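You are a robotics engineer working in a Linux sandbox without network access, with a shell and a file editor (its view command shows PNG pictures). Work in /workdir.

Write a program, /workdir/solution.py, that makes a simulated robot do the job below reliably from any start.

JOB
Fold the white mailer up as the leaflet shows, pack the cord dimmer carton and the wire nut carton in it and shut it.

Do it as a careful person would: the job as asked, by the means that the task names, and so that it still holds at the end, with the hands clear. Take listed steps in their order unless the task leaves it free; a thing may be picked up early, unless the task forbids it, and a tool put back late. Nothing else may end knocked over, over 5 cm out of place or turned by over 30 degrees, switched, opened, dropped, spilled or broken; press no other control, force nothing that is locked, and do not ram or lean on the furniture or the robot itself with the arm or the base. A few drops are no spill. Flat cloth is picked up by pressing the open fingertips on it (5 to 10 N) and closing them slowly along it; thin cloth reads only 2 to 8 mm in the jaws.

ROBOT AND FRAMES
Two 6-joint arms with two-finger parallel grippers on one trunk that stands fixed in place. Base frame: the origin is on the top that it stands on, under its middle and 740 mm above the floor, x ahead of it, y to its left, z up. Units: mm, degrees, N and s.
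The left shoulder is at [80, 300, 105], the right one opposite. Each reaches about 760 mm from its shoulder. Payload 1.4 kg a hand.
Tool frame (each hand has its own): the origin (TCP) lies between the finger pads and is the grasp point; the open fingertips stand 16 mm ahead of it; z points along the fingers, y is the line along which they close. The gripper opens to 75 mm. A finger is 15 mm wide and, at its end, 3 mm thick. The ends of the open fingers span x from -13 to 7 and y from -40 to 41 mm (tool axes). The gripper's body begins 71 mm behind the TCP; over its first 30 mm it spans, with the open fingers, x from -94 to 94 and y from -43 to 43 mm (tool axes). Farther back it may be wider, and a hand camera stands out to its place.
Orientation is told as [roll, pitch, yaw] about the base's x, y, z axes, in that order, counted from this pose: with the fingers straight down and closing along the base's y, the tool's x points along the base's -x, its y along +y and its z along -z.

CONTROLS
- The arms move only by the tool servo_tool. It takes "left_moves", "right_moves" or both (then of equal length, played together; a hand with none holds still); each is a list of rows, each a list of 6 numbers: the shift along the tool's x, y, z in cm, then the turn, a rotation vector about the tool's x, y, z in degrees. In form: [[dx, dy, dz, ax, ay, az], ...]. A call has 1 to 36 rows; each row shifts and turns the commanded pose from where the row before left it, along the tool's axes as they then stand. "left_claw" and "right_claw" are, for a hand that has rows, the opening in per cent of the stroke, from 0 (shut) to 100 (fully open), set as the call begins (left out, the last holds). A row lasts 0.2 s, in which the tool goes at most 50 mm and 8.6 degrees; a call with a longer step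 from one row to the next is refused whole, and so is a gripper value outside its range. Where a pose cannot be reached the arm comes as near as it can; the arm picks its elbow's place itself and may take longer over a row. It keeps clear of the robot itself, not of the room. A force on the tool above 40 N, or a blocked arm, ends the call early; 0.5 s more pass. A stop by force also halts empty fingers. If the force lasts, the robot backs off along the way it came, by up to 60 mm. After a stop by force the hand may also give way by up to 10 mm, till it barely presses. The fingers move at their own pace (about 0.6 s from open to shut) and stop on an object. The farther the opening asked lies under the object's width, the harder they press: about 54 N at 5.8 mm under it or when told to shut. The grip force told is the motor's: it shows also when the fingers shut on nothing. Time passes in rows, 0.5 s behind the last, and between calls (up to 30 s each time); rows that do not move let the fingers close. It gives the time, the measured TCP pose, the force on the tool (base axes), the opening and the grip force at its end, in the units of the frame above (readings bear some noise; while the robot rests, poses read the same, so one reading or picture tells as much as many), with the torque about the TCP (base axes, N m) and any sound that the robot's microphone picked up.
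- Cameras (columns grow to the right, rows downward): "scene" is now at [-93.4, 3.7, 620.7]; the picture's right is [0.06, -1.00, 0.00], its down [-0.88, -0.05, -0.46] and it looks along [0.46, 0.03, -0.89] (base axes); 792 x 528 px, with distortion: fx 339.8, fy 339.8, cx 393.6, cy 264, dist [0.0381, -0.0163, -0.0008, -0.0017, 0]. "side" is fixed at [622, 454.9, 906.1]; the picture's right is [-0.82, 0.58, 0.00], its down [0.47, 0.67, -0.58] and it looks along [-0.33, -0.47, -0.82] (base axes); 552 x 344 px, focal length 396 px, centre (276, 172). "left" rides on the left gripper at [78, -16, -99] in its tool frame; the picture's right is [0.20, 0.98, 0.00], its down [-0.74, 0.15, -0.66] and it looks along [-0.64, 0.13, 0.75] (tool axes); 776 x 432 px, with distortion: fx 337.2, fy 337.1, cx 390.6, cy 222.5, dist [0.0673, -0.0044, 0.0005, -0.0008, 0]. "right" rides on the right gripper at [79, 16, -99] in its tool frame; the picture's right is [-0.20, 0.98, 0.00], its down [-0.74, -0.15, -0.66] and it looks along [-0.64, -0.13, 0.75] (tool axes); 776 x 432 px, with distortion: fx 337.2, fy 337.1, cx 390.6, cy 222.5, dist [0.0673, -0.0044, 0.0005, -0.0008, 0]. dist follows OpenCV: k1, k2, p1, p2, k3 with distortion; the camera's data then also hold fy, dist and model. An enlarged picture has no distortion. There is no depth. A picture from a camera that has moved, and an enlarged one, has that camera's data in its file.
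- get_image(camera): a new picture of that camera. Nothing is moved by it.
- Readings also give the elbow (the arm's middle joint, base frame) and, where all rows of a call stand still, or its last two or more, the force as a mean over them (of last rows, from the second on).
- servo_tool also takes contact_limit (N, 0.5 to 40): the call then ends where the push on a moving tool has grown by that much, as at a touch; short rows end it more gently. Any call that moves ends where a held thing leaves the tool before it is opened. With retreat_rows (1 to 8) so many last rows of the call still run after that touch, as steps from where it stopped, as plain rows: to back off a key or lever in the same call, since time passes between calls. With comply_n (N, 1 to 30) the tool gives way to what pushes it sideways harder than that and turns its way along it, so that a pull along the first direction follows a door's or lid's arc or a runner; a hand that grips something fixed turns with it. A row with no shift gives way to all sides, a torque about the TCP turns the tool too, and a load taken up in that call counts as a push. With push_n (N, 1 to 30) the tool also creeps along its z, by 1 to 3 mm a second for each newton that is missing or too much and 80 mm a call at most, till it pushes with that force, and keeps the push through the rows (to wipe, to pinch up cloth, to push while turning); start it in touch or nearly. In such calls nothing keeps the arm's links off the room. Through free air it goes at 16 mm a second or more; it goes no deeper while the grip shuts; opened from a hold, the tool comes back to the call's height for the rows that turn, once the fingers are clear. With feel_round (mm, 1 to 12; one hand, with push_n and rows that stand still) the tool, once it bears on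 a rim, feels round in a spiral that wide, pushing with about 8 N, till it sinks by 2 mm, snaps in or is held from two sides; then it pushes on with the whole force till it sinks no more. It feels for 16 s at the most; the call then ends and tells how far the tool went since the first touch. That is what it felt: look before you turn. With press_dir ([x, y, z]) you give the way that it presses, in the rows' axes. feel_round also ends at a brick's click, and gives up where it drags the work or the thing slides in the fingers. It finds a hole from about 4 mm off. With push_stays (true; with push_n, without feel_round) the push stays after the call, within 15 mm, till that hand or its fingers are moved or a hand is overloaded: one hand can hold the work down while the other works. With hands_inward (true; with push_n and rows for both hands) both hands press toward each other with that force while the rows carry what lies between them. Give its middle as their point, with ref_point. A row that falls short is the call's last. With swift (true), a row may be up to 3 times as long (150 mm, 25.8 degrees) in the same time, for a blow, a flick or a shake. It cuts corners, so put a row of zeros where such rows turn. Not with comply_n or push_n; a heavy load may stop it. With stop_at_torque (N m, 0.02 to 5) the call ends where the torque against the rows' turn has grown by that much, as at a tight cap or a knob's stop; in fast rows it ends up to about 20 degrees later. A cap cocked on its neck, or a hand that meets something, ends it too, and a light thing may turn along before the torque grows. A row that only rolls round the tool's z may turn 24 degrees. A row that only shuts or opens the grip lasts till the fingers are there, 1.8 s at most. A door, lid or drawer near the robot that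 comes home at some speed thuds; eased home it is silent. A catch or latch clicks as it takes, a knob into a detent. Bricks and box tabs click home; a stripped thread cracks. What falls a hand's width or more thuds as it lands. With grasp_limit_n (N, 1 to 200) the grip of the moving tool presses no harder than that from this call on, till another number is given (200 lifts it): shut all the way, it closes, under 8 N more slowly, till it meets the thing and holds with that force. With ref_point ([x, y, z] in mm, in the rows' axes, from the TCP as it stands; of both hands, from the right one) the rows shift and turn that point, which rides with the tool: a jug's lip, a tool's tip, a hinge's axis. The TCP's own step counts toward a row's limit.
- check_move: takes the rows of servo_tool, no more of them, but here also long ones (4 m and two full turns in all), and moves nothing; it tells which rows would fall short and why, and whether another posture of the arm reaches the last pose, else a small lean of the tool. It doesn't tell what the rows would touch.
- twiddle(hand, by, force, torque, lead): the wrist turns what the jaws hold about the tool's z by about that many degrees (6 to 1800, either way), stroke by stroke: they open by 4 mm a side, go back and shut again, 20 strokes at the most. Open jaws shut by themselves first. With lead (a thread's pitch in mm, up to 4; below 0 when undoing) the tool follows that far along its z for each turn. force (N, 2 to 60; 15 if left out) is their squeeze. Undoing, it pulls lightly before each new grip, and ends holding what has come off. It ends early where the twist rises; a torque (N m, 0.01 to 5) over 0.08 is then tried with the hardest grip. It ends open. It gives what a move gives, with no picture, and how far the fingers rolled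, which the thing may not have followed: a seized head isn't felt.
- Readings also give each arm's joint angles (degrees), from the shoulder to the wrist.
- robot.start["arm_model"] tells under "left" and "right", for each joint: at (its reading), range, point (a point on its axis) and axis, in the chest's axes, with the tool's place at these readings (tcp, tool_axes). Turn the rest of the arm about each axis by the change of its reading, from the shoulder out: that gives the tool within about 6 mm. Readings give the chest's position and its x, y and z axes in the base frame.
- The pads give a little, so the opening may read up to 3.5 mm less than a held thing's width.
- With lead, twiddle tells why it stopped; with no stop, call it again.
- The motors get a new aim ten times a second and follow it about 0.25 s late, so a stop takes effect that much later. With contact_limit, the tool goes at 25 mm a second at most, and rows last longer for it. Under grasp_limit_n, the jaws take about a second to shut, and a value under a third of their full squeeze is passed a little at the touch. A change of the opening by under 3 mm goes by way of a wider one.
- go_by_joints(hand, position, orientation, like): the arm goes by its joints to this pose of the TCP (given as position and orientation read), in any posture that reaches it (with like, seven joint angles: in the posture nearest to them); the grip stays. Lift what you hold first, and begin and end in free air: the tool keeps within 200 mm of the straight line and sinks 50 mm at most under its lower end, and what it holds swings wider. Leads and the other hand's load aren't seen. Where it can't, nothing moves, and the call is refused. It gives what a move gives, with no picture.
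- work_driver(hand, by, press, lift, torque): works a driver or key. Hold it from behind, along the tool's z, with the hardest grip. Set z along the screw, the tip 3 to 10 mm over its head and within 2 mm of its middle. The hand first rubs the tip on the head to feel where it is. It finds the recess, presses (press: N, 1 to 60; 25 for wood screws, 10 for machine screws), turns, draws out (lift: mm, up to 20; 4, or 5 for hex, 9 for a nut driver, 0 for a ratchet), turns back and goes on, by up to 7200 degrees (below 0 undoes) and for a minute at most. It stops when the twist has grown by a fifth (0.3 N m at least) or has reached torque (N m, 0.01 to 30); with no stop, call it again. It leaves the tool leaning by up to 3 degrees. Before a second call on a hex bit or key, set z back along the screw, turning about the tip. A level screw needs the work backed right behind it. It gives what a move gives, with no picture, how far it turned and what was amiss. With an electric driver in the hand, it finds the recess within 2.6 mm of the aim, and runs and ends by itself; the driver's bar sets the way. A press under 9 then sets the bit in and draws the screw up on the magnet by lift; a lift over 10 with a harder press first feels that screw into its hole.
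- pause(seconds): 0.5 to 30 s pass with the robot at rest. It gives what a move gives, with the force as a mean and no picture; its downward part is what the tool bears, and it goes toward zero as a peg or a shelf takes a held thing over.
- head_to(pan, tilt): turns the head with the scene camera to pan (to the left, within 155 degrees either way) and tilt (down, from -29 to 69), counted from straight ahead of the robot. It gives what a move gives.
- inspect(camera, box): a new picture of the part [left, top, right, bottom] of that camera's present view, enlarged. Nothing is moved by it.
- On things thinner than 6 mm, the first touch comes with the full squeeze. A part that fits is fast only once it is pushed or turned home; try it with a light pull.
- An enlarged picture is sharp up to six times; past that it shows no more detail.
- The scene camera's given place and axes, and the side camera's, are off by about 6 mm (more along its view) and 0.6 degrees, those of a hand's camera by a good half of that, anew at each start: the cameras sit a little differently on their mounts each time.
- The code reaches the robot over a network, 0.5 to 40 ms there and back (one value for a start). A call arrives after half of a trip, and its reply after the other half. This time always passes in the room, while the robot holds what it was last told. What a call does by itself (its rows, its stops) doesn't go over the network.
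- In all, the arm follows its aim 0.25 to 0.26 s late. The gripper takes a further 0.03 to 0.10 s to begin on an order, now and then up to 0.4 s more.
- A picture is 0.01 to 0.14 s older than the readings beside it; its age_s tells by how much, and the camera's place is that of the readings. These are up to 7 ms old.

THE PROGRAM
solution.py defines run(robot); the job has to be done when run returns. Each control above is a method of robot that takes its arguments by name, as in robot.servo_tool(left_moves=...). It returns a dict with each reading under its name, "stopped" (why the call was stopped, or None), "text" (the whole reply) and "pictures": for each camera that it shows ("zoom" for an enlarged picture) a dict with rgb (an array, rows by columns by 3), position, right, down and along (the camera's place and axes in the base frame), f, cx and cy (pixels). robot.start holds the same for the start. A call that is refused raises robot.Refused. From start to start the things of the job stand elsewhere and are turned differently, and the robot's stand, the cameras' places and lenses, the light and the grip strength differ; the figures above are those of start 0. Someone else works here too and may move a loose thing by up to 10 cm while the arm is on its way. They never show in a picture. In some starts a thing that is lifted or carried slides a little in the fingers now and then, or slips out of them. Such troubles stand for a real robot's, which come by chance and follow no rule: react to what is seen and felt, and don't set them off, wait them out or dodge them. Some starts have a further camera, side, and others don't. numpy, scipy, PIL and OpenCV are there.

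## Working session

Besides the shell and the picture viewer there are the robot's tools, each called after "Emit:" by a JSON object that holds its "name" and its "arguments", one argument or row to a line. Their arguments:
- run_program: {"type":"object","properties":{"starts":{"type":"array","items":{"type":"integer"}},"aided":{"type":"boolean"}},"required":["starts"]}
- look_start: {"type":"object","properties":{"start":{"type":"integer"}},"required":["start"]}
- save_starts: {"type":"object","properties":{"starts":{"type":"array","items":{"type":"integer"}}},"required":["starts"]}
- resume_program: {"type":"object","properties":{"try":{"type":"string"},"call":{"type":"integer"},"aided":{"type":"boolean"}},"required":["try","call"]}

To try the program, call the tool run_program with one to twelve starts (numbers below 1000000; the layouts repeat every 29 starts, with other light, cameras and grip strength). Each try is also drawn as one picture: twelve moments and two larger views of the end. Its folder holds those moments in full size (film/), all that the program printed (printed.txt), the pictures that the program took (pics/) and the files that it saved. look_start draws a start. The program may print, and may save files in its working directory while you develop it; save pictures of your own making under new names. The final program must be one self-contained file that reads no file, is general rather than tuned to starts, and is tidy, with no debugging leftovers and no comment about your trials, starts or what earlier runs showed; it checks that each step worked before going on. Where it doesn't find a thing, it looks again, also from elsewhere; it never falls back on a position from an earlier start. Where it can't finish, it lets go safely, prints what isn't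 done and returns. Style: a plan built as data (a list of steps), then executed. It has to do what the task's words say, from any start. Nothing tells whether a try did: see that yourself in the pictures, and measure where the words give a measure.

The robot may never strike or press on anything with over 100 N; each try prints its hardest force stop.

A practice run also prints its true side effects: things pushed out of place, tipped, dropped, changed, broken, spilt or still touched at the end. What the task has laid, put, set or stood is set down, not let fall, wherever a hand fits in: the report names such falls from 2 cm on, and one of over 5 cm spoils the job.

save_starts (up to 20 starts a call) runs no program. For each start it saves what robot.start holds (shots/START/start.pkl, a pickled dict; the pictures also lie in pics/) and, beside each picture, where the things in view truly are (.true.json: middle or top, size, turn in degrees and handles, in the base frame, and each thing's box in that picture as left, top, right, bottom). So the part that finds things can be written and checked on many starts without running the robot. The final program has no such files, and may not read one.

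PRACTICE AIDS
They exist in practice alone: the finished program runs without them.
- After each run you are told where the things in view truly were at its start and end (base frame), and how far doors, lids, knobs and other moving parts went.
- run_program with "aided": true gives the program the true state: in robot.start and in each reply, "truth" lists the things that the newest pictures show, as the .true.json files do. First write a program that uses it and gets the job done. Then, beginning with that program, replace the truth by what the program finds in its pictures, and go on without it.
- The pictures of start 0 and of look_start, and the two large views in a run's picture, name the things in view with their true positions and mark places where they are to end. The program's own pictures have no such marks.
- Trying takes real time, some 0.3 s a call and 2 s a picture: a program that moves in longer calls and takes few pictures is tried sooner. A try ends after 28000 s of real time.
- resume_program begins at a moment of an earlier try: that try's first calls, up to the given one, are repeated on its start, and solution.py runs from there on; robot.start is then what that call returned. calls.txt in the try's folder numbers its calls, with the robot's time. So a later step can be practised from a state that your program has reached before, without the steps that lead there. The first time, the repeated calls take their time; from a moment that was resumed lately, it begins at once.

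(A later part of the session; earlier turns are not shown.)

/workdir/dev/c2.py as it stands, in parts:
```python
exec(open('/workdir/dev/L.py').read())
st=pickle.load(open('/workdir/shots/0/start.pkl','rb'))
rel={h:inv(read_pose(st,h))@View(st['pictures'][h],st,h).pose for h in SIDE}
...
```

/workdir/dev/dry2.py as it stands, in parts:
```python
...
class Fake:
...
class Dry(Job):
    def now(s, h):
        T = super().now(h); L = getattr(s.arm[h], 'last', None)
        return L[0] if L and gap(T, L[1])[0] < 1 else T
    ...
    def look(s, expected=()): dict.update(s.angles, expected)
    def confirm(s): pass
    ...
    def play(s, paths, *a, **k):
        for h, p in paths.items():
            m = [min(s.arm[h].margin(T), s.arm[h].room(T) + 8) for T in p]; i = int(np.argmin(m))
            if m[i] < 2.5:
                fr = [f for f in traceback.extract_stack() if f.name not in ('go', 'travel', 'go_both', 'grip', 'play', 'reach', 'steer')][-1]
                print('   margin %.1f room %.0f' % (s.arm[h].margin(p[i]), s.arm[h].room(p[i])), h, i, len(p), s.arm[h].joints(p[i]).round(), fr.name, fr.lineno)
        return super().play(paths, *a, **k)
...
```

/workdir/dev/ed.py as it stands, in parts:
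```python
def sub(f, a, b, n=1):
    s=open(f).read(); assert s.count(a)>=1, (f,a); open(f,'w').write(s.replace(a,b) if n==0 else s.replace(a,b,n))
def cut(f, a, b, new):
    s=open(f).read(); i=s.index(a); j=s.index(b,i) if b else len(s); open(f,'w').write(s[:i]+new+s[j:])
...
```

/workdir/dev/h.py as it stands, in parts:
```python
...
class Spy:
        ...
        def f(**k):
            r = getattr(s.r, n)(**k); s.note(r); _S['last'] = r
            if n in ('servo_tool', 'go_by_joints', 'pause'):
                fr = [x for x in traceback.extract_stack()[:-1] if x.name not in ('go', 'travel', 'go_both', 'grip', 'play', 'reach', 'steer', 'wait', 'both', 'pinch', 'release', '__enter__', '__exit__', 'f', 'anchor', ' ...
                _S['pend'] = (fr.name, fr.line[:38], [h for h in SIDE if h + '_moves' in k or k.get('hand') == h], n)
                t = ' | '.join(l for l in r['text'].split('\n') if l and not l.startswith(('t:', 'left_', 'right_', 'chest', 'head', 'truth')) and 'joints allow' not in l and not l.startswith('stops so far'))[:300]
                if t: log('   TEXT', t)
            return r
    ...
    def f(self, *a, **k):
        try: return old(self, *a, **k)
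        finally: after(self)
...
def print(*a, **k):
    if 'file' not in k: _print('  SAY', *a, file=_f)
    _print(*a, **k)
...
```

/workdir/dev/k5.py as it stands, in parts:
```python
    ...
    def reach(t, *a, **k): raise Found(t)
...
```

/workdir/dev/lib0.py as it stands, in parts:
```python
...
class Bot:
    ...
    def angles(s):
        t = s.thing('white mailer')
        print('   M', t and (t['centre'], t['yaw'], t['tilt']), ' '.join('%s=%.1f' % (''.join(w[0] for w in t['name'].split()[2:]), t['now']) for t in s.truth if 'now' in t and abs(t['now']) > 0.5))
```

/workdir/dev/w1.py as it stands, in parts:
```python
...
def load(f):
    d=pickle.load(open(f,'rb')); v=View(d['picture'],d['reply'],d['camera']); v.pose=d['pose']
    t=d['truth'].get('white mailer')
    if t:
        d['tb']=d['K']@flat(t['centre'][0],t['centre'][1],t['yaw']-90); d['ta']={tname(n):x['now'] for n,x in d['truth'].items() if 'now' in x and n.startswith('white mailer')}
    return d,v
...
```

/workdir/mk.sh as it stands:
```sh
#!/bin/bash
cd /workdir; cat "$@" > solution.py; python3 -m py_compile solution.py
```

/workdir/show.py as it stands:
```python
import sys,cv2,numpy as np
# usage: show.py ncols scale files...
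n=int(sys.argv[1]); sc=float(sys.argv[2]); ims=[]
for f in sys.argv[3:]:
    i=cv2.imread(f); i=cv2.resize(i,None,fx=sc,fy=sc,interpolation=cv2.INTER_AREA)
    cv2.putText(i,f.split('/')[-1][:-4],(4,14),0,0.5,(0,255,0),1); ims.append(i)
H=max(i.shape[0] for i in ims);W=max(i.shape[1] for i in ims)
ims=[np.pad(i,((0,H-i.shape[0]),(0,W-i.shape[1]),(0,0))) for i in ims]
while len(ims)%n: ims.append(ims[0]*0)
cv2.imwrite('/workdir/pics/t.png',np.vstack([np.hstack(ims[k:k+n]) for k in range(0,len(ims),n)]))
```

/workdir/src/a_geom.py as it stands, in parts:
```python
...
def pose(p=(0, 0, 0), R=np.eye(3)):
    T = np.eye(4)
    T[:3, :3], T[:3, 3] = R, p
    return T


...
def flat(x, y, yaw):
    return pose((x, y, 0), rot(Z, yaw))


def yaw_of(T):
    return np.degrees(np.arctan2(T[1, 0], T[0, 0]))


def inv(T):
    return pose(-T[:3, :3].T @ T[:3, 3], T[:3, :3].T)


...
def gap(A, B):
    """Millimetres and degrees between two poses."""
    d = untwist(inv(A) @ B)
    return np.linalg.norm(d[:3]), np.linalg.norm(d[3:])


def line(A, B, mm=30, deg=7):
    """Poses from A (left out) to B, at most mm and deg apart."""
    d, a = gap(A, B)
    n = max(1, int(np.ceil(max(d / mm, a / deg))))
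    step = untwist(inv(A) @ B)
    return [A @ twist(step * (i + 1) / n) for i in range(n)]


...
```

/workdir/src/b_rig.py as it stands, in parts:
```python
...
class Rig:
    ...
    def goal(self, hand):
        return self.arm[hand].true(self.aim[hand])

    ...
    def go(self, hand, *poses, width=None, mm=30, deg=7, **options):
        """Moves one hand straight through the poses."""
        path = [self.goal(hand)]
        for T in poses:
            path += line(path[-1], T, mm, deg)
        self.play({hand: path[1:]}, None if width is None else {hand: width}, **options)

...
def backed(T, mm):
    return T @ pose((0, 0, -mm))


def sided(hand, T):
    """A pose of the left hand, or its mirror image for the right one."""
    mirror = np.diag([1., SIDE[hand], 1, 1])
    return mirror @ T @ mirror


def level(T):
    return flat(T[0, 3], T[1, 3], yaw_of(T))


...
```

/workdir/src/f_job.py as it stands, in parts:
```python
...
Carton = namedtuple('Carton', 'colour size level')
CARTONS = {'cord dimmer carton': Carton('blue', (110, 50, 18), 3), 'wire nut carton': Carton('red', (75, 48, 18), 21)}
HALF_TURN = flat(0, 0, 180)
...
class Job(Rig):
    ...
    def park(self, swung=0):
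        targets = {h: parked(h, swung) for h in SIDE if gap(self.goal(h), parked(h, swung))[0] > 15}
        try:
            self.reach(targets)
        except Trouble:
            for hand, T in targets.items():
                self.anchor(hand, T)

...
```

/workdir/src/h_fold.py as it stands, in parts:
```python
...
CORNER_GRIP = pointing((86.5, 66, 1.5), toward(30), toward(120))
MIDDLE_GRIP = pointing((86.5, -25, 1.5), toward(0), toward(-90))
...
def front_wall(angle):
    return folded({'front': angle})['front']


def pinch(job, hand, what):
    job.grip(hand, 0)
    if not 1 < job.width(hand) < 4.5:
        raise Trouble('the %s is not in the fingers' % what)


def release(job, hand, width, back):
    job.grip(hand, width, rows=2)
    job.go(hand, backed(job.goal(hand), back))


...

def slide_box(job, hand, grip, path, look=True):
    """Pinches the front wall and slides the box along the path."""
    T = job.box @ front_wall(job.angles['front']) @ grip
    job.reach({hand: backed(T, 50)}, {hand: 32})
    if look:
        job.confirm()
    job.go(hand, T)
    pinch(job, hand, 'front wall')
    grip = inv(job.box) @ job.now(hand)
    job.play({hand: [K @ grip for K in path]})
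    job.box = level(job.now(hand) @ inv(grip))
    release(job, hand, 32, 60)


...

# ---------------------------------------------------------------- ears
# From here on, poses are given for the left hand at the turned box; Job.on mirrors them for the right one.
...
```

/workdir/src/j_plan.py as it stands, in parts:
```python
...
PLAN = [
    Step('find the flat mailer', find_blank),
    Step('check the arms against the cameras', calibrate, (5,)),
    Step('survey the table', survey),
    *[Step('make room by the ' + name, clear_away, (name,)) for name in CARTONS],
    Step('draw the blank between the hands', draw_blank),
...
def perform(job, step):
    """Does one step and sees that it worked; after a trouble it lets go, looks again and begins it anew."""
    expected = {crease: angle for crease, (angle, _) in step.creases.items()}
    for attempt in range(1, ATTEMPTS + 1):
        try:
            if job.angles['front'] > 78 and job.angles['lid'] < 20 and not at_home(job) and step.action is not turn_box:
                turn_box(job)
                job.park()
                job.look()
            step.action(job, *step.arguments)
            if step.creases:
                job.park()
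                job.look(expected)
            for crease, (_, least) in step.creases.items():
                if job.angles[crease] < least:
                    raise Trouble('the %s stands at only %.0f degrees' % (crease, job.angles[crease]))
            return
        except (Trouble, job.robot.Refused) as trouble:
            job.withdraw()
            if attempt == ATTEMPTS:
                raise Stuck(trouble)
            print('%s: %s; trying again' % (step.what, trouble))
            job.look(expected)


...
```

View /workdir/runs/082_start108/film.png

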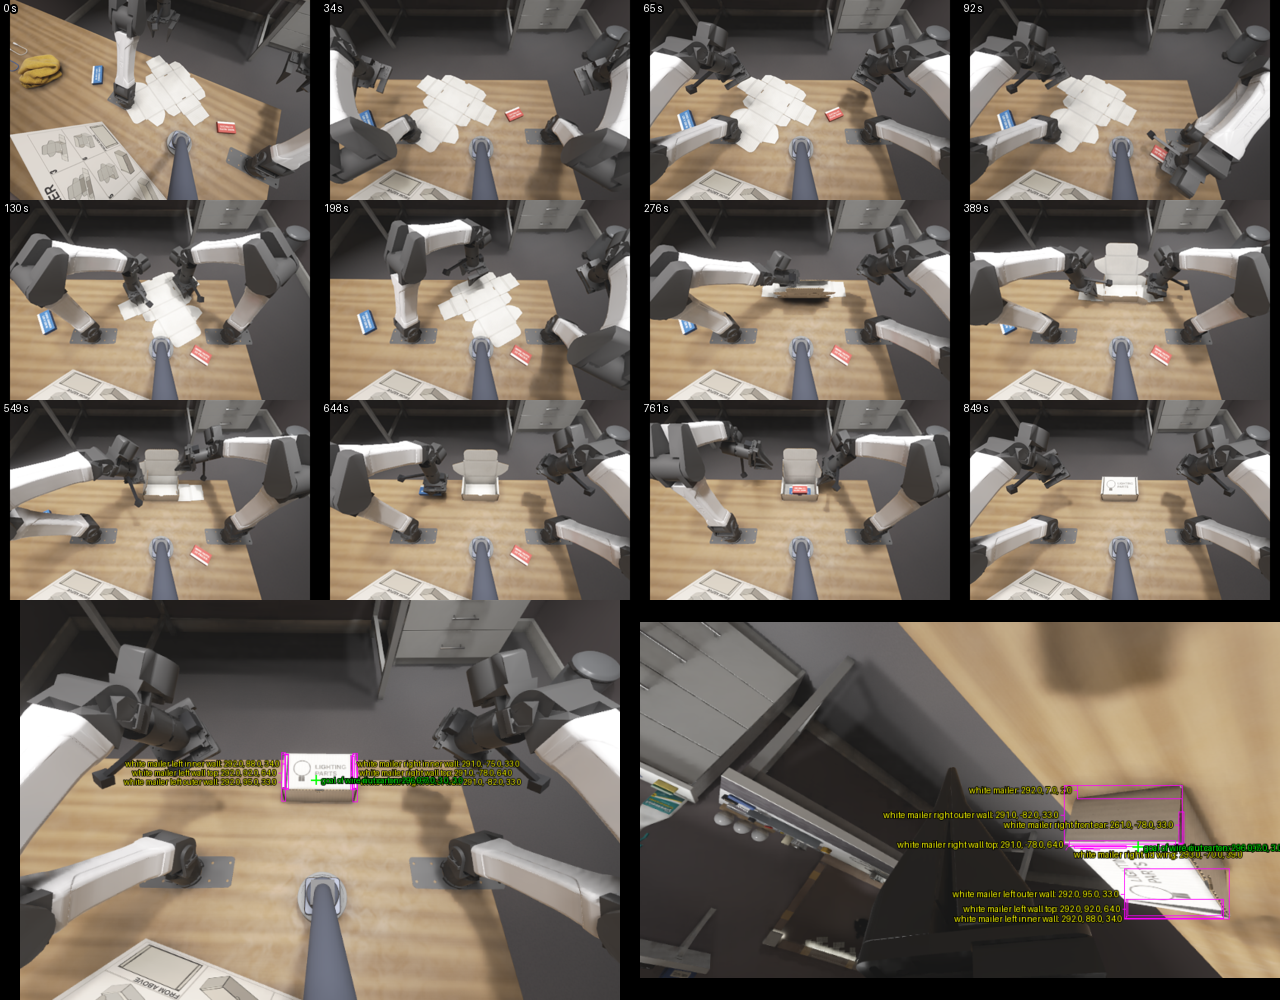

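```bash
cd /workdir; ls runs/082_start183/views | tail -32 | head -14; ls runs/082_start183/pics | tail -24; cat dev/sim.py | head -60
```

```text
key_16.pkl
key_17.pkl
key_18.pkl
key_19.pkl
key_20.pkl
key_21.pkl
key_22.pkl
key_23.pkl
state_00.pkl
state_01.pkl
state_02.pkl
state_03.pkl
state_04.pkl
state_05.pkl
413_zoom.json
413_zoom.png
425_zoom.json
425_zoom.png
427_zoom.json
427_zoom.png
432_zoom.json
432_zoom.png
433_zoom.json
433_zoom.png
435_zoom.json
435_zoom.png
440_zoom.json
440_zoom.png
441_zoom.json
441_zoom.png
442_zoom.json
442_zoom.png
445_scene.json
445_scene.png
446_zoom.json
446_zoom.png
447_scene.json
447_scene.png
for f in ('a_geom','b_rig','c_card'): exec(open('/workdir/src/%s.py'%f).read())
from scipy.spatial import ConvexHull, cKDTree
import itertools
np.set_printoptions(precision=1,suppress=True,linewidth=170)
def box(x0,x1,y0,y1,z0,z1): return np.array(list(itertools.product((x0,x1),(y0,y1),(z0,z1))),float)
def cyl(a,b,r,n=10):
    a,b=np.array(a,float),np.array(b,float); t=unit(b-a); u=unit(np.cross(t,[.3,.5,.81])); v=np.cross(t,u)
    return np.array([p+r*(np.cos(k)*u+np.sin(k)*v) for p in (a,b) for k in np.arange(n)*2*np.pi/n])
FING=[[(7,16,2),(-4,16,2),(7,-12,7),(-29,-12,7)],[(7,-12,7),(-29,-12,7),(7,-42,17),(-56,-42,17)],[(7,-42,17),(-56,-42,17),(7,-60,26),(-96,-58,26)]]
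def parts(h,w):
    P={}
    for s,n in ((1,'f+'),(-1,'f-')):
        for k,F in enumerate(FING): P[n+str(k)]=np.array([(x,s*(w/2+y),z) for x,z,t in F for y in (0,t)],float)
    P['body']=box(-96,7,-43,43,-90,-62); P['wrist']=cyl((-44,0,-90),(-44,0,-195),31)
    cy=-16*SIDE[h]; P['stalk']=cyl((0,0,-105),(80,cy,-108),7,6); P['cam']=cyl((74,cy+1,-95),(94,cy-3,-118),17,8)
    return P
def sample(V,d):
    H=ConvexHull(V); out=[]
    for s in H.simplices:
        a,b,c=V[s]; n=int(max(np.linalg.norm(b-a),np.linalg.norm(c-a),np.linalg.norm(c-b))/d)+1
        out+=[a+(b-a)*i/n+(c-a)*j/n for i in range(n+1) for j in range(n+1-i)]
    out=np.array(out); _,i=np.unique(np.round(out/(d*.8)),axis=0,return_index=True)
    return np.vstack([V,out[i]])
_c={}
def cloud(h,w):
    k=(h,round(w))
    if k not in _c:
        P=parts(h,w); S={n:sample(V,3.5 if n[-1]=='0' else 7) for n,V in P.items()}
        _c[k]=(np.vstack(list(S.values())),np.array([n for n,v in S.items() for _ in v]))
    return _c[k]
def armpts(h,T):
    F=links(h,joints_for(h,T)); o=[f[:3,3] for f in F]
    return np.vstack([np.linspace(o[1],o[2],10),np.linspace(o[2],o[3],10),np.linspace(o[3],o[4],4),apply(F[3],np.linspace((0,0,74),(-75,0,80),5)),apply(F[3],np.linspace((-40,0,20),(-60,0,-20),2))])
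PL={}
for n,(_,_,_,o) in PANELS.items():
    o=np.array(o,float); E=ConvexHull(o).equations; PL[n]=E
def pdist(n,F,P):
    q=apply(inv(F),P); d=(q[:,:2]@PL[n][:,:2].T+PL[n][:,2]).max(1); z=abs(q[:,2]-1.5)-1.5
    return np.where((d>0)&(z>0),np.hypot(d,z),np.maximum(d,z))
def clear(h,T,w,M,ang,skip=(),tips=(),other=None):
    """smallest clearances: dict name->(mm,part). tips: panels that the finger ends may touch"""
    P,N=cloud(h,w); tipm=(P[:,2]>-13); P=apply(T,P); out={}; A=armpts(h,T)
    for n,F in folded(ang).items():
        if n in skip: continue
        d=pdist(n,M@F,P)
        if n in tips: d=d+tipm*50
        i=d.argmin(); out[n]=(d[i],N[i]); da=pdist(n,M@F,A).min()-36
        if da<d[i]: out[n]=(da,'arm')
    z=P[:,2]+tipm*50; i=z.argmin(); out['table']=(z[i],N[i])
    Q=np.vstack([P,A]); r=np.r_[np.zeros(len(P)),np.full(len(A),36)]
    out['mast']=((np.hypot(Q[:,0]+np.maximum(Q[:,2]-60,0)*.15,Q[:,1])-np.where(Q[:,2]<90,50,22)-r).min()-15,'')
    out['joints']=(Arm(h).margin(T),'')
    if other is not None:
        oh='left' if h=='right' else 'right'; P2=apply(other[0],cloud(oh,other[1])[0][::2]); A2=armpts(oh,other[0])
        t=cKDTree(P2); out['hand']=(min(t.query(P[::3])[0].min(),t.query(A)[0].min()-36,cKDTree(P).query(A2)[0].min()-36,cKDTree(A).query(A2)[0].min()-80)-10,'')
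    return out
def worst(c,n=3): return ' '.join('%s:%.0f%s'%(k,v[0],'/'+v[1] if v[1] else '') for k,v in sorted(c.items(),key=lambda kv:kv[1][0])[:n])
def shapes(M,ang,hands):
    S=[]
    for n,F in folded(ang).items():
```

```bash
cd /workdir; python3 show.py 2 0.8 runs/082_start183/pics/433_zoom.png runs/082_start183/pics/435_zoom.png runs/082_start183/pics/440_zoom.png runs/082_start183/pics/441_zoom.png; cat dev/dry2.py | head -70
```

```text
# kinematic dry run of the whole plan on layouts: python3 dev/dry2.py [upto] layouts...
import sys, traceback
exec(open('/workdir/dev/L.py').read())
class Fake:
    class Refused(Exception): pass
    def __init__(s, start):
        s.T = {h: read_pose(start, h) for h in SIDE}; s.w = {h: 75 for h in SIDE}; s.t = 0; s.n = 0; s.start = s.rep(); s.held = 2.2; s.track = []
    def rep(s):
        r = dict(t=s.t, stopped=None, text='click')
        for h, T in s.T.items():
            r[h + '_position'] = T[:3, 3]; r[h + '_orientation'] = Rotation.from_matrix(T[:3, :3] @ np.diag([-1., 1, -1])).as_euler('xyz', degrees=True)
            r[h + '_width'] = s.w[h]; r[h + '_joint angles'] = [0] * 7; r[h + '_ft_force'] = np.zeros(3); r[h + '_grasp_force'] = 57
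        return r
    def servo_tool(s, **k):
        for h in s.T:
            if h + '_claw' in k: s.w[h] = max(s.held, k[h + '_claw'] * .75)
            for row in k.get(h + '_moves', []):
                assert np.linalg.norm(row[:3]) <= 5.001 and np.linalg.norm(row[3:]) <= 8.601, ('row too long', row)
                s.T[h] = s.T[h] @ twist(np.array(row) * [10, 10, 10, 1, 1, 1]); s.track.append((h, s.T[h], s.w[h], s.step))
        s.t += .5 + .2 * max(len(k.get(h + '_moves', [])) for h in s.T); s.n += 1
        return s.rep()
    def pause(s, seconds): s.t += seconds; return s.rep()
    def go_by_joints(s, **k): return s.rep()
    def check_move(s, **k):
        h = list(k)[0][:-6]; T = s.T[h]; arm = Arm(h); m = 99
        for row in k[h + '_moves']: T = T @ twist(np.array(row) * [10, 10, 10, 1, 1, 1]); m = min(m, arm.room(arm.true(T)))
        return dict(text='every row' if m > -3 else 'would fall short')
    def head_to(s, **k): return s.rep()
_pk = Counter()
def packed(job, name): _pk[name] += 1; job.robot.held = 2.2; return _pk[name] % 2 == 0
_ld = Arm.loaded
def _loaded(s, T, *a): s.last = T, _ld(s, T, *a); return s.last[1]
Arm.loaded = _loaded
class Dry(Job):
    def now(s, h):
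        T = super().now(h); L = getattr(s.arm[h], 'last', None)
        return L[0] if L and gap(T, L[1])[0] < 1 else T
    def view(s, *a, **k): return None
    def look(s, expected=()): dict.update(s.angles, expected)
    def confirm(s): pass
    def close_view(s): return None
    def find_carton(s, name): s.park(0); return s.C[name]
    def map_table(s, v): pass
    def spot(s, view, name, guess, radius): s.robot.held = CARTONS[name].size[1]; s.cur = name; return guess
    def grip(s, hand, width, force=200, rows=3):
        if force == 13: s.robot.held = 68
        super().grip(hand, width, force, rows)
        if width > 50 and getattr(s, 'cur', None) and s.goal(hand)[2, 3] < 40:
            s.C[s.cur] = level(s.goal(hand) @ pose((0,0,16))); print('   put', s.cur[:4], s.C[s.cur][:2, 3].round(), round(yaw_of(s.C[s.cur]))); s.cur = None
        if force != 22: s.robot.held = 2.2
    def play(s, paths, *a, **k):
        for h, p in paths.items():
            m = [min(s.arm[h].margin(T), s.arm[h].room(T) + 8) for T in p]; i = int(np.argmin(m))
            if m[i] < 2.5:
                fr = [f for f in traceback.extract_stack() if f.name not in ('go', 'travel', 'go_both', 'grip', 'play', 'reach', 'steer')][-1]
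                print('   margin %.1f room %.0f' % (s.arm[h].margin(p[i]), s.arm[h].room(p[i])), h, i, len(p), s.arm[h].joints(p[i]).round(), fr.name, fr.lineno)
        return super().play(paths, *a, **k)
def dry(i, steps, verbose=False):
    start = pickle.load(open('/workdir/shots/%d/start.pkl' % i, 'rb')); T = truth(i); f = Fake(start); job = Dry(f)
    t = T['white mailer']; job.box = flat(*t['centre'][:2], t['yaw'] - 90)
    job.C = {n: flat(*T[n]['centre'][:2], T[n]['yaw']) for n in CARTONS}
    yy, xx = np.mgrid[:301, :301] * 5. - 750; xx += 150
    v = View(start['pictures']['scene'], start); Job.map_table(job, v)
    col = np.nonzero(job.table_top()[:, 150])[0].min(); row = np.nonzero(job.table_top()[130])[0].max()
    top = (xx <= xx[0, row]) & (yy >= yy[min(col, np.nonzero(job.table_top()[:, 120])[0].min()), 0]) & (xx > -100); job.bare |= top & ~job.seen & (np.hypot(xx - 60, abs(yy) - 300) > 150) & (yy < 400)
    print('layout', i, job.box[:2, 3], round(yaw_of(job.box)), [C[:2, 3] for C in job.C.values()])
    for step in steps:
        if step.action in (calibrate, find_blank): continue
        f.step = step.what; t0, c0 = f.t, time.time()
        try: perform(job, step)
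```

View /workdir/pics/t.png

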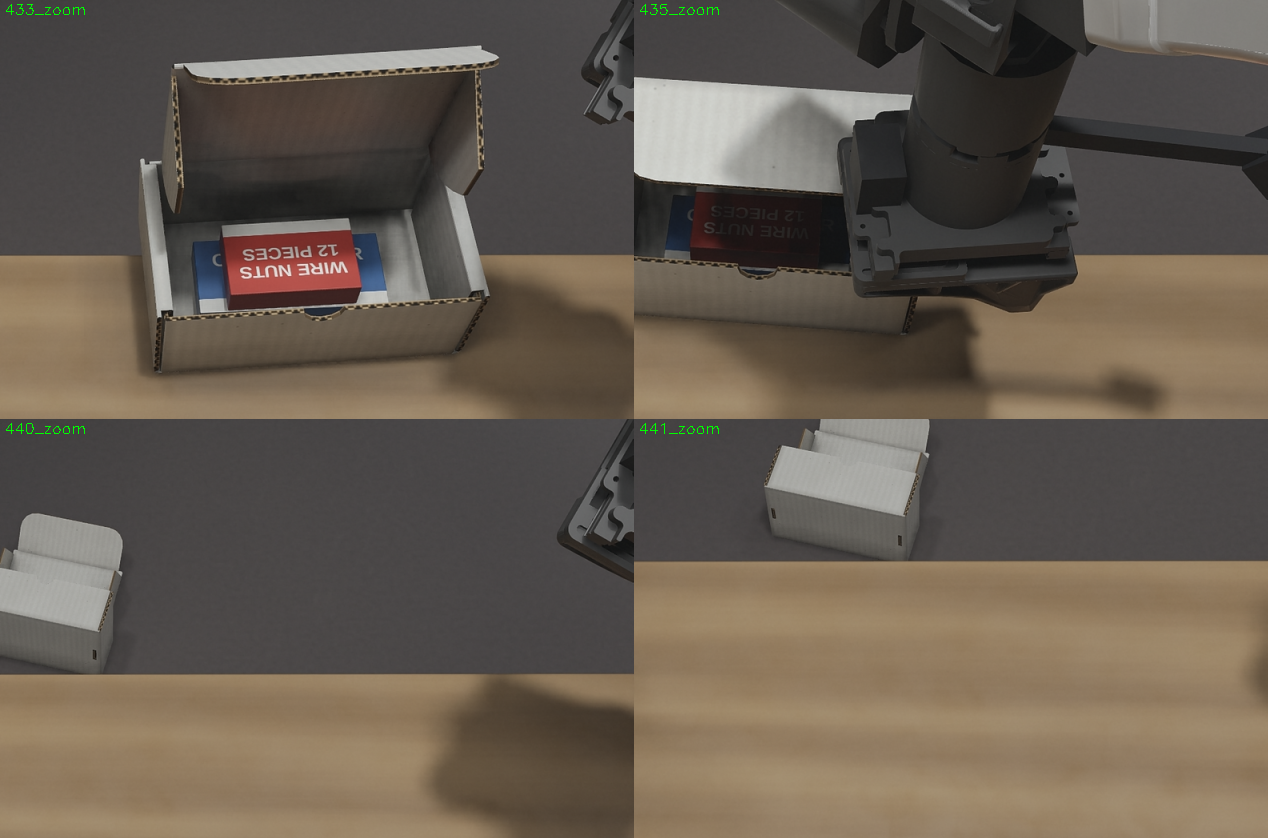

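```bash
cd /workdir; cat dev/ed.py; cat /tmp/e.py | head -5; sed -n 70,100p dev/dry2.py; cat dev/L.py; grep -n "t=703.9\| 703\.[0-9]" runs/082_start183/calls.txt | head; grep -n "" runs/082_start183/calls.txt | tail -22 | cut -c1-100
```

```text
def sub(f, a, b, n=1):
    s=open(f).read(); assert s.count(a)>=1, (f,a); open(f,'w').write(s.replace(a,b) if n==0 else s.replace(a,b,n))
def cut(f, a, b, new):
    s=open(f).read(); i=s.index(a); j=s.index(b,i) if b else len(s); open(f,'w').write(s[:i]+new+s[j:])
A,B,C,D,E,F,G,H,I,J=['/workdir/src/'+n for n in 'a_geom.py b_rig.py c_card.py d_see.py e_cal.py f_job.py g_ready.py h_fold.py i_shut.py j_plan.py'.split()]
exec(open('/workdir/dev/ed.py').read())
s=open(G).read()
i=s.index('def least_under'); j=s.index('def free_places'); s=s[:i]+s[j:]; open(G,'w').write(s)
sub(G,'def carton_grips(','''def least_under(distances, name, places):
    """For each place of a carton, the least of the map's distances under it."""
        try: perform(job, step)
        except Exception as e:
            print('   FAILED', step.what, repr(e))
            if not isinstance(e, (Stuck, Trouble)): traceback.print_exc()
            break
        if verbose or time.time() - c0 > 8: print('  %-45s %4.0f s  (cpu %.1f)' % (step.what, f.t - t0, time.time() - c0))
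    return f
if __name__ == '__main__':
    if sys.argv[1] == 'all':
        f = dry(int(sys.argv[2]), PLAN[:17] + [Step('x', lambda j: j.look({'left outer': 51, 'left top': 46, 'left inner': 62, 'right outer': 51, 'right top': 46, 'right inner': 62}))] + PLAN[15:] + [Step('x', lambda j: j.look({'lid': 54, 'flap': 40, 'back': 91})), PLAN[-1]], True); print(f.t, f.n); pickle.dump(f.track, open('/tmp/track.pkl', 'wb'))
    else:
        for i in sys.argv[1:]: dry(int(i), PLAN[:6] + ([Step('x', lambda j: (setattr(j, 'box', j.home), print('   edge', j.table_edge)))] + [s for s in PLAN if s.action is pack]))
import pickle,json,glob,time,os
for f in sorted(glob.glob('/workdir/src/[a-j]_*.py')): exec(open(f).read())
np.set_printoptions(precision=2,suppress=True,linewidth=200)
def stack(M,ang): return np.array([M@F for F in folded(ang).values()])
def overlay(view,box,angles,sc=1,camera=None):
    camera=view.pose if camera is None else camera; frames=placed_panels(box,angles)
    im=view.rgb[...,::-1].astype('u1').copy(); im[view.free<.5]//=2
    im=cv2.resize(im,None,fx=sc,fy=sc)
    panel,points,out=open_rims(apply(inv(box),camera[:3,3]),angles); uv=view.project(each(frames[panel],points),camera)
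    for p in uv: cv2.circle(im,tuple(((p+.5)*sc*16-8).astype(int)),16,(0,0,255),-1,shift=4)
    return im
def montage(ims,n):
    H=max(i.shape[0] for i in ims);W=max(i.shape[1] for i in ims)
    ims=[np.pad(i,((0,H-i.shape[0]),(0,W-i.shape[1]),(0,0))) for i in ims]
    while len(ims)%n: ims.append(ims[0]*0)
    cv2.imwrite('/workdir/pics/t.png',np.vstack([np.hstack(ims[k:k+n]) for k in range(0,len(ims),n)]))
def truth(i):
    T={}
    for c in ('scene','side','left','right'):
        try:
            for t in json.load(open('/workdir/shots/%d/pics/000_%s.true.json'%(i,c)))['things']: T[t['name']]=t
        except Exception: pass
    return T
380:380 703.9 s servo_tool
381:381 703.9 s inspect
381:381 703.9 s inspect
382:382 708.8 s servo_tool
383:383 708.9 s inspect
384:384 711.3 s servo_tool
385:385 711.3 s check_move
386:386 712.8 s servo_tool
387:387 715.2 s servo_tool
388:388 715.2 s inspect
389:389 717.7 s inspect
390:390 722.0 s servo_tool
391:391 722.0 s inspect
392:392 724.4 s servo_tool
393:393 724.4 s check_move
394:394 725.9 s servo_tool
395:395 727.8 s servo_tool
396:396 727.8 s inspect
397:397 729.9 s inspect
398:398 732.2 s inspect
399:399 736.5 s servo_tool
400:400 736.5 s get_image
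401:401 738.0 s inspect
402:402 740.1 s get_image
```

```bash
cd /workdir; cp -r src /tmp/src_082; cat > /tmp/e.py <<'E'
exec(open('/workdir/dev/ed.py').read())
cut(H,'def slide_box(','# ---------------------------------------------------------------- ears','''def slide_box(job, hand, grip, path, aside=0, look=True):
    """Pinches the front wall and slides the box along the path. The hand comes and goes along the wall, from `aside`."""
    T = job.box @ front_wall(job.angles['front']) @ grip
    job.reach({hand: T @ pose((aside, 0, -50))}, {hand: 32})
    if look:
        job.confirm()
    job.go(hand, backed(T, 50), T)
    pinch(job, hand, 'front wall')
    grip = inv(job.box) @ job.now(hand)
    job.play({hand: [K @ grip for K in path]})
    job.box = level(job.now(hand) @ inv(grip))
    release(job, hand, 32, 60)
    job.go(hand, job.goal(hand) @ pose((aside, 0, 0)))


def slide_home(job, **options):
    hand = 'left' if job.box[1, 3] > -50 else 'right'
    slide_box(job, hand, sided(hand, MIDDLE_GRIP), line(job.box, job.home, 12, 6), **options)


def turn_box(job):
    """Turns the box so that its front wall faces the robot."""
    far = -60 < yaw_of(job.box) < 100
    if far:
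        slide_box(job, 'left', CORNER_GRIP, line(job.box, flat(min(job.table_edge - 30, 300), 15, 111), 12, 7.2))
    slide_home(job, look=not far)


def bring_back(job):
    """Brings the turned box back if it has strayed. Once its side walls stand, it may lie farther off."""
    (mm, degrees), slack = gap(job.box, job.home), 2 if job.angles['right inner'] > 60 else 1
    overhang = job.box[0, 3] + 58 - job.table_edge
    if job.angles['front'] > 78 and job.angles['lid'] < 20 and max(mm / 20, degrees / 6, overhang / 11) > slack:
        slide_home(job, aside=130)
        job.park()
        job.look()


''')
cut(J,"            if job.angles['front'] > 78","            step.action(job","            bring_back(job)\n")
sub(H,"""    (mm, degrees), slack = gap(job.box, job.home), 2 if job.angles['right inner'] > 60 else 1
    overhang = job.box[0, 3] + 58 - job.table_edge
    if job.angles['front'] > 78 and job.angles['lid'] < 20 and max(mm / 20, degrees / 6, overhang / 11) > slack:
""","""    if job.angles['front'] < 78 or job.angles['lid'] > 20:
        return
    (mm, degrees), overhang = gap(job.box, job.home), job.box[0, 3] + 58 - job.table_edge
    if degrees < 60 and max(mm / 20, degrees / 6, overhang / 11) > (2 if job.angles['right inner'] > 60 else 1):
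""")
E
python3 /tmp/e.py
cat > dev/dry3.py <<'E'
import sys; sys.argv=['x']; src=open('/workdir/dev/dry2.py').read().split("if __name__")[0]; exec(src)
def late(home, off, first=17, edge=400):
    start = pickle.load(open('/workdir/shots/0/start.pkl', 'rb')); f = Fake(start); job = Dry(f); f.step='x'
    job.table_edge=edge; job.home=flat(home,0,180); job.box=flat(home+off[0],off[1],180+off[2]); job.park()
    job.C={'cord dimmer carton':flat(200,330,90),'wire nut carton':flat(200,-310,90)}
    for s in PLAN[:first]: dict.update(job.angles,{c:a for c,(a,_) in s.creases.items()})
    for step in PLAN[first:]:
        f.step=step.what
        try: perform(job, step)
        except Exception as e: print('   FAILED', step.what, repr(e)); break
    return f
if __name__=='__main__':
  for home in (255,285):
    for off in ((0,0,0),(-38,0,0),(21 if home<270 else 38,0,0),(0,38,0),(0,-38,0),(0,0,11.5),(0,0,-11.5),(-25,25,-11),(20,-25,11),(0,90,0),(0,-90,15),(-70,0,0),(60,0,-20)):
        print(home,off); late(home,off)
E
python3 dev/dry3.py 2>&1 | cut -c1-140 | uniq | awk '/^2/{n=0} n++<5' | head -120
```

```text
255 (0, 0, 0)
   put cord [253.  -1.] 90
255 (-38, 0, 0)
   put cord [215.  -1.] 90
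   margin 2.0 room 2 left 17 25 [ 63. -49. 173. -31.  93. -83.] fold_flap 109
255 (21, 0, 0)
   put cord [274.  -1.] 90
255 (0, 38, 0)
   put cord [253.  37.] 90
   margin 1.6 room 2 left 17 25 [ 39. -53. 173. -28.  69. -85.] fold_flap 109
255 (0, -38, 0)
   put cord [253. -39.] 90
255 (0, 0, 11.5)
   put cord [253.  -1.] 101
   margin 2.2 room 2 right 10 11 [  9.  16.  88.  86.  33. -95.] crease_wings 73
   margin 0.7 room 1 right 13 14 [   5.   21.   97.   87.   20. -111.] wall_held 56
   margin 0.7 room 1 right 8 9 [   5.   21.   97.   87.   20. -111.] squeeze_wing 95
255 (0, 0, -11.5)
   put cord [253.  -1.] 78
   margin 2.2 room 2 left 10 11 [  9.  16.  88.  86.  33. -95.] crease_wings 73
   margin 0.7 room 1 left 13 14 [   5.   21.   97.   87.   20. -111.] wall_held 56
   margin 0.7 room 1 left 8 9 [   5.   21.   97.   87.   20. -111.] squeeze_wing 95
255 (-25, 25, -11)
   put cord [228.  24.] 79
   put wire [ 174. -204.] 109
   margin 21.5 room -8 right 9 18 [ 19. -34. 131.  66.  94.  16.] park 47
   put wire [ 174. -204.] 109
255 (20, -25, 11)
   put cord [273. -26.] 101
   margin -5.3 room -5 right 11 12 [   4.   21.   82.   93.   34. -102.] crease_wings 73
   margin -10.0 room -10 right 14 15 [   0.   27.   90.   98.   22. -120.] wall_held 56
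   margin -10.0 room -10 right 8 9 [   0.   27.   90.   98.   22. -120.] squeeze_wing 95
255 (0, 90, 0)
   put cord [253.  -1.] 90
255 (0, -90, 15)
   put cord [253.  -1.] 90
255 (-70, 0, 0)
   put cord [253.  -1.] 90
255 (60, 0, -20)
   put cord [253.  -1.] 90
285 (0, 0, 0)
   put cord [283.  -1.] 90
285 (-38, 0, 0)
   put cord [245.  -1.] 90
285 (38, 0, 0)
   put cord [321.  -1.] 90
285 (0, 38, 0)
   put cord [283.  37.] 90
285 (0, -38, 0)
   put cord [283. -39.] 90
285 (0, 0, 11.5)
   put cord [283.  -1.] 101
   margin -1.4 room -1 right 10 11 [  8.  23.  79.  89.  33. -96.] crease_wings 73
   margin -3.2 room -3 right 13 14 [   4.   28.   88.   91.   20. -112.] wall_held 56
   margin -3.2 room -3 right 8 9 [   4.   28.   88.   91.   20. -112.] squeeze_wing 95
285 (0, 0, -11.5)
   put cord [283.  -1.] 78
   margin -1.4 room -1 left 10 11 [  8.  23.  79.  89.  33. -96.] crease_wings 73
   margin -3.2 room -3 left 13 14 [   4.   28.   88.   91.   20. -112.] wall_held 56
   margin -3.2 room -3 left 8 9 [   4.   28.   88.   91.   20. -112.] squeeze_wing 95
285 (-25, 25, -11)
   put cord [258.  24.] 79
   margin -3.9 room -4 left 11 12 [   4.   17.   87.   92.   34. -102.] crease_wings 73
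   margin -8.5 room -8 left 14 15 [   0.   24.   95.   96.   22. -120.] wall_held 56
   margin -8.5 room -8 left 8 9 [   0.   24.   95.   96.   22. -120.] squeeze_wing 95
285 (20, -25, 11)
   put cord [303. -26.] 101
   margin -9.0 room -9 right 11 12 [   4.   28.   71.   97.   34. -103.] crease_wings 73
   margin -13.7 room -14 right 14 15 [   0.   34.   79.  102.   22. -120.] wall_held 56
   margin -13.7 room -14 right 8 9 [   0.   34.   79.  102.   22. -120.] squeeze_wing 95
285 (0, 90, 0)
   put cord [283.  -1.] 90
285 (0, -90, 15)
   put cord [283.  -1.] 90
285 (-70, 0, 0)
   put cord [283.  -1.] 90
285 (60, 0, -20)
   put cord [283.  -1.] 90
```

```bash
cd /workdir; cat > /tmp/e.py <<'E'
exec(open('/workdir/dev/ed.py').read())
cut(H,'def bring_back(','# ---------------------------------------------------------------- ears','''def bring_back(job):
    """Brings the turned box back if it has strayed. Once its side walls stand, it may lie nearer the table's edge."""
    if job.angles['front'] < 78 or job.angles['lid'] > 20:
        return
    (mm, degrees), border = gap(job.box, job.home), 35 if job.angles['right inner'] > 60 else 47
    if degrees < 60 and (mm > 25 or degrees > 6 or job.box[0, 3] > job.table_edge - border):
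        slide_home(job, aside=130)
        job.park()
        job.look()


''')
E
python3 /tmp/e.py; sed 's/border = gap(job.box, job.home), 35/border = gap(job.box, job.home), 50/' src/h_fold.py > /tmp/h_test.py; ./mk.sh src/[a-g]*.py /tmp/h_test.py src/[ij]*.py dev/h.py; grep -n "border" solution.py
```

```text
485:        self.free = cv2.erode(self.free, np.ones((7, 7)), borderValue=0)
1340:    (mm, degrees), border = gap(job.box, job.home), 50 if job.angles['right inner'] > 60 else 47
1341:    if degrees < 60 and (mm > 25 or degrees > 6 or job.box[0, 3] > job.table_edge - border):
```

Emit:
{"name": "resume_program", "arguments": {
  "try": "082_start183",
  "call": 381,
  "aided": true
}}

```text
start 183: the program ran to its end; ended at 757 s after 36 calls; force stops 0; side effects: none; picture: runs/083_start183/film.png
truly, at the start (base frame, mm): white mailer middle [219.0, 157.0, 2.0], turned 76.0 degrees; cord dimmer carton middle [123.0, 517.0, 9.0], turned 40.0 degrees; white mailer inside top [215.0, 158.0, 3.0], turned 76.0 degrees; wire nut carton middle [137.0, -177.0, 9.0], turned 100.0 degrees; white mailer right front ear middle [324.0, 241.0, 2.0], turned to -0.0 degrees (shut 90.0, open 0.0); white mailer right inner wall middle [266.0, 340.0, 2.0], turned to -0.0 degrees (shut 90.0, open 0.0); white mailer right wall top middle [257.0, 307.0, 2.0], turned to -0.0 degrees (shut 90.0, open 0.0); white mailer right outer wall middle [249.0, 273.0, 2.0], turned to -0.0 degrees (shut 90.0, open 0.0); white mailer front wall middle [299.0, 136.0, 2.0], turned to 0.0 degrees (shut 90.0, open 0.0); white mailer right back ear middle [166.0, 281.0, 2.0], turned to 0.0 degrees (shut 90.0, open 0.0); white mailer back wall middle [138.0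, 177.0, 2.0], turned to -0.0 degrees (shut 90.0, open 0.0); white mailer left front ear middle [271.0, 32.0, 2.0], turned to -0.0 degrees (shut 90.0, open 0.0); white mailer right lid wing middle [84.0, 294.0, 2.0], turned to 0.0 degrees (shut 90.0, open 0.0); white mailer left outer wall middle [189.0, 40.0, 2.0], turned to -0.0 degrees (shut 90.0, open 0.0); white mailer lid middle [59.0, 197.0, 2.0], turned to -0.0 degrees (shut 90.0, open 0.0); white mailer left inner wall middle [172.0, -26.0, 2.0], turned to -0.0 degrees (shut 90.0, open 0.0)
truly, at the end (base frame, mm): white mailer middle [272.0, -1.0, 2.0], turned -89.0 degrees; cord dimmer carton middle [271.0, -2.0, 12.0], turned -90.0 degrees; white mailer inside top [276.0, -1.0, 3.0], turned -89.0 degrees; wire nut carton middle [270.0, 0.0, 30.0], turned 91.0 degrees; white mailer right wall top middle [273.0, -86.0, 64.0], turned to 94.9 degrees (shut 90.0, open 0.0); white mailer left wall top middle [271.0, 85.0, 64.0], turned to 91.9 degrees (shut 90.0, open 0.0); white mailer right outer wall middle [273.0, -89.0, 33.0], turned to 89.6 degrees (shut 90.0, open 0.0); white mailer left outer wall middle [271.0, 88.0, 33.0], turned to 89.6 degrees (shut 90.0, open 0.0); white mailer right front ear middle [242.0, -86.0, 33.0], turned to 89.4 degrees (shut 90.0, open 0.0); white mailer right inner wall middle [273.0, -82.0, 33.0], turned to 84.4 degrees (shut 90.0, open 0.0); white mailer right back ear middle [301.0, -86.0, 31.0], turned to 89.5 degrees (shut 90.0, open 0.0); white mailer left front ear middle [241.0, 84.0, 33.0], turned to 89.4 degrees (shut 90.0, open 0.0); white mailer right lid wing middle [274.0, -77.0, 39.0], turned to 91.1 degrees (shut 90.0, open 0.0); white mailer left back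 ear middle [299.0, 85.0, 31.0], turned to 89.5 degrees (shut 90.0, open 0.0); white mailer left inner wall middle [271.0, 81.0, 34.0], turned to 87.4 degrees (shut 90.0, open 0.0); white mailer left lid wing middle [273.0, 76.0, 39.0], turned to 90.3 degrees (shut 90.0, open 0.0)
truly, parts that move: white mailer right front ear turns from 90 (shut) to 0 (open) degrees: -0 at the start, -41.3 to 148.8 on the way, 89.4 at the end; white mailer right inner wall turns from 90 (shut) to 0 (open) degrees: -0 at the start, -0.1 to 109.8 on the way, 84.4 at the end; white mailer right wall top turns from 90 (shut) to 0 (open) degrees: -0 at the start, -0.7 to 99.2 on the way, 94.9 at the end; white mailer right outer wall turns from 90 (shut) to 0 (open) degrees: -0 at the start, -4.2 to 90.4 on the way, 89.6 at the end; white mailer front wall turns from 90 (shut) to 0 (open) degrees: 0 at the start, -24.1 to 151.8 on the way, 87 at the end; white mailer right back ear turns from 90 (shut) to 0 (open) degrees: 0 at the start, 0 to 152.7 on the way, 89.5 at the end; white mailer back wall turns from 90 (shut) to 0 (open) degrees: -0 at the start, -0 to 138.2 on the way, 91.2 at the end; white mailer left front ear turns from 90 (shut) to 0 (open) degrees: -0 at the start, -41.3 to 148.7 on the way, 89.4 at the end
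The mailer is folded, packed and shut.
```

```bash
cd /workdir; cut -c1-200 runs/083_start183/log.txt | head -24
grep -n "STEP\|SPOT\|MOVED\|SAY" runs/080_start118/log.txt | tail -22 | cut -c1-160; tail -22 runs/080_start118/calls.txt;  grep -n "STEP\|SPOT\|MOVED\|SAY" runs/080_start108/log.txt | tail -22 | cut -c1-160; tail -42 runs/080_start108/calls.txt | tr '\n' ';'
```

```text
restored /workdir/runs/082_start183/views/key_23.pkl
STEP 23 shut the lid t=703.9
 705.8 job.reach({hand: T @ pose((aside, 0, - l [  53 -154   87] lag[-2  1  0] F1 w32.2 M(279 0 2 -180 t0) riwi=91 lewi=90 rito=95 leto=92 riou=90 leou=90 rifrea=89 lefrea=89 ribaea=89 riin=84 lein=87
 708.6 job.go(hand, backed(T, 50), T)         l [ 52 -23  38] lag[-1  2  2] F1 w32.2 M(279 0 2 -180 t0) 
 710.0 pinch(job, hand, 'front wall')         l [ 53 -23  37] lag[0 2 1] F1 w2.2 M(279 0 2 -180 t0) 
 710.7 job.play({hand: [K @ grip for K in pat l [ 61 -21  37] lag[-3  1  0] F1 w2.2 M(272 -1 2 -179 t0) 
 711.8 release(job, hand, 32, 60)             l [ 53 -23  37] lag[-2  1  0] F1 w32.2 M(272 -1 2 -179 t0) 
 712.8 release(job, hand, 32, 60)             l [ 56 -23  96] lag[-1  1 -1] F1 w32.2 M(272 -1 2 -179 t0) 
 714.3 job.go(hand, job.goal(hand) @ pose((as l [  56 -152   98] lag[-1  2  0] F1 w32.2 M(272 -1 2 -179 t0) 
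 716.0 job.park()                             l [  -4 -300  150] lag[-1  1  0] F1 w32.2 M(272 -1 2 -179 t0) 
  LOOK cpu1.3 box(267.9 -0.8 -179.7) err(0.2 -0.2 -0.3) riin=87/84 li=-4/5 fl=46/40 ba=90/85
 720.1 job.reach({other: at(111, 95), hand: a l [ -68 -133  221] lag[-3  2  0] F1 w50.4 r [ -1 110  98] lag[-1  0  2] F1 w0.0 M(272 -1 2 -179 t0) 
 721.9 job.steer({other: line(job.goal(other) r [-1 82 74] lag[ 0 -1  2] F0 w0.0 M(272 -1 2 -179 t0) 
 723.0 job.go(other, raised(job.goal(other),  r [-1 86 64] lag[  1 -30  26] F21 w0.0 M(272 -1 2 -179 t0) 
 724.6 job.go('left', behind, touch)          l [-58 -34 208] lag[-3  1  1] F1 w50.4 M(272 -1 2 -179 t0) 
 725.7 if job.steer({'left': [T for A, B in z l [-44 -33 203] lag[-4  2  2] F2 w50.1 M(272 -1 2 -179 t0) li=10 fl=43
 726.9 if job.steer({'left': [T for A, B in z l [-27 -34 192] lag[-6  3  2] F2 w50.1 M(272 -1 2 -179 t0) li=14 fl=53 ba=88
 728.0 if job.steer({'left': [T for A, B in z l [-15 -35 181] lag[-6  2  2] F3 w50.1 M(272 -1 2 -179 t0) li=17 fl=60 ba=90
 729.1 if job.steer({'left': [T for A, B in z l [ -4 -35 168] lag[-5  2  3] F4 w50.1 M(272 -1 2 -179 t0) li=21 fl=70
 730.2 if job.steer({'left': [T for A, B in z l [  6 -36 151] lag[-2  1  2] F5 w50.4 M(272 -1 2 -179 t0) li=29 fl=79
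 731.4 if job.steer({'left': [T for A, B in z l [ 10 -36 134] lag[1 0 1] F4 w50.4 M(272 -1 2 -179 t0) li=35 fl=89
 732.5 if job.steer({'left': [T for A, B in z l [ 12 -36 117] lag[ 3 -1  0] F4 w50.4 M(272 -1 2 -179 t0) li=43 fl=102
 733.2 if job.steer({'left': [T for A, B in z l [ 13 -36 115] lag[ 4 -1  2] F5 w50.4 M(272 -1 2 -179 t0) 
 734.0 if job.steer({'left': [T for A, B in z l [ 13 -36 112] lag[ 5 -2  1] F3 w50.4 M(272 -1 2 -179 t0) fl=105
306:  SPOT left wire None (array([ 118., -360.,    9.]), 90.0)
308:  SPOT left wire None (array([ 118., -360.,    9.]), 90.0)
310:  SPOT left wire None (array([ 118., -360.,    9.]), 90.0)
312:  SPOT left wire None (array([ 118., -360.,    9.]), 90.0)
314:  SPOT right wire (array([ 117., -360.,    0.]), 90) (array([ 118., -360.,    9.]), 90.0)
317:  SAY pack the wire nut carton: the arm cannot get at the wire nut carton; trying again
319:  SPOT scene wire None (array([ 118., -360.,    9.]), 90.0)
321:  SPOT scene wire None (array([ 118., -360.,    9.]), 90.0)
323:  SPOT left wire None (array([ 118., -360.,    9.]), 90.0)
325:  SPOT left wire None (array([ 118., -360.,    9.]), 90.0)
327:  SPOT left wire None (array([ 118., -360.,    9.]), 90.0)
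329:  SPOT left wire None (array([ 118., -360.,    9.]), 90.0)
331:  SPOT right wire (array([ 117., -359.,    0.]), 90) (array([ 118., -360.,    9.]), 90.0)
334:  SAY pack the wire nut carton: the arm cannot get at the wire nut carton; trying again
336:  SPOT scene wire None (array([ 118., -360.,    9.]), 90.0)
338:  SPOT scene wire None (array([ 118., -360.,    9.]), 90.0)
340:  SPOT left wire None (array([ 118., -360.,    9.]), 90.0)
342:  SPOT left wire None (array([ 118., -360.,    9.]), 90.0)
344:  SPOT left wire None (array([ 118., -360.,    9.]), 90.0)
346:  SPOT left wire None (array([ 118., -360.,    9.]), 90.0)
348:  SPOT right wire (array([ 117., -359.,    0.]), 90) (array([ 118., -360.,    9.]), 90.0)
352:  SAY Stopped: the arm cannot get at the wire nut carton.
377 654.2 s servo_tool
378 654.2 s inspect
379 655.3 s inspect
380 655.3 s get_image
381 657.4 s servo_tool
382 657.5 s get_image
383 661.1 s servo_tool
384 661.1 s get_image
385 662.7 s servo_tool
386 662.7 s get_image
387 664.9 s servo_tool
388 665.0 s get_image
389 667.8 s servo_tool
390 667.8 s get_image
391 671.4 s servo_tool
392 671.5 s get_image
393 672.7 s servo_tool
394 673.0 s check_move
395 673.2 s check_move
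396 673.6 s check_move
397 673.7 s check_move
398 679.5 s servo_tool
1:STEP 0 find the flat mailer t=0.0
5:STEP 1 check the arms against the cameras t=5.8
27:STEP 2 survey the table t=61.4
29:STEP 3 make room by the cord dimmer carton t=65.8
30:  SPOT scene cord None (array([114., 519.,   9.]), -145.0)
32:  SPOT scene cord None (array([114., 519.,   9.]), -145.0)
34:  SPOT left cord (array([116., 524.,   0.]), -143) (array([114., 519.,   9.]), -145.0)
35:STEP 4 make room by the wire nut carton t=71.6
37:  SPOT scene wire (array([ 164., -162.,    0.]), 116) (array([ 152., -165.,    9.]), 114.0)
39:   MOVED wire nut carton [161.0, -159.0, 9.0] [121.0, -204.0, 9.0] 113.0 0
41:  SPOT right wire (array([ 123., -206.,    0.]), 114) (array([ 112., -210.,    9.]), 113.0)
42:   MOVED wire nut carton [121.0, -204.0, 9.0] [111.0, -214.0, 9.0] 113.0 0
46:  SAY make room by the wire nut carton: the arm cannot get at the wire nut carton; trying again
48:  SPOT scene wire (array([ 112., -218.,    0.]), 115) (array([ 113., -217.,    9.]), 113.0)
50:  SAY make room by the wire nut carton: the arm cannot get at the wire nut carton; trying again
52:  SPOT scene wire (array([ 112., -218.,    0.]), 115) (array([ 113., -217.,    9.]), 113.0)
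54:  SAY make room by the wire nut carton: the arm cannot get at the wire nut carton; trying again
56:  SPOT scene wire (array([ 112., -218.,    0.]), 115) (array([ 113., -217.,    9.]), 113.0)
58:  SAY make room by the wire nut carton: the arm cannot get at the wire nut carton; trying again
60:  SPOT scene wire (array([ 112., -218.,    0.]), 115) (array([ 113., -217.,    9.]), 113.0)
63:  SAY Stopped: the arm cannot get at the wire nut carton.
131 100.2 s check_move;132 100.3 s check_move;133 100.4 s check_move;134 100.5 s check_move;135 100.6 s check_move;136 100.7 s check_move;137 100.8 s check_move;138 101.0 s check_move;139 101.0 s inspect;140 102.3 s get_image;141 104.1 s servo_tool;142 104.2 s check_move;143 104.3 s check_move;144 104.3 s check_move;145 104.4 s check_move;146 104.5 s check_move;147 104.6 s check_move;148 104.7 s check_move;149 104.8 s check_move;150 104.9 s check_move;151 105.0 s check_move;152 105.1 s check_move;153 105.3 s check_move;154 105.4 s check_move;155 105.5 s check_move;156 105.5 s inspect;157 106.5 s get_image;158 108.2 s servo_tool;159 108.3 s check_move;160 108.5 s check_move;161 108.5 s check_move;162 108.6 s check_move;163 108.7 s check_move;164 108.8 s check_move;165 108.9 s check_move;166 109.0 s check_move;167 109.0 s check_move;168 109.1 s check_move;169 109.2 s check_move;170 109.4 s check_move;171 109.5 s check_move;172 109.7 s check_move;
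```

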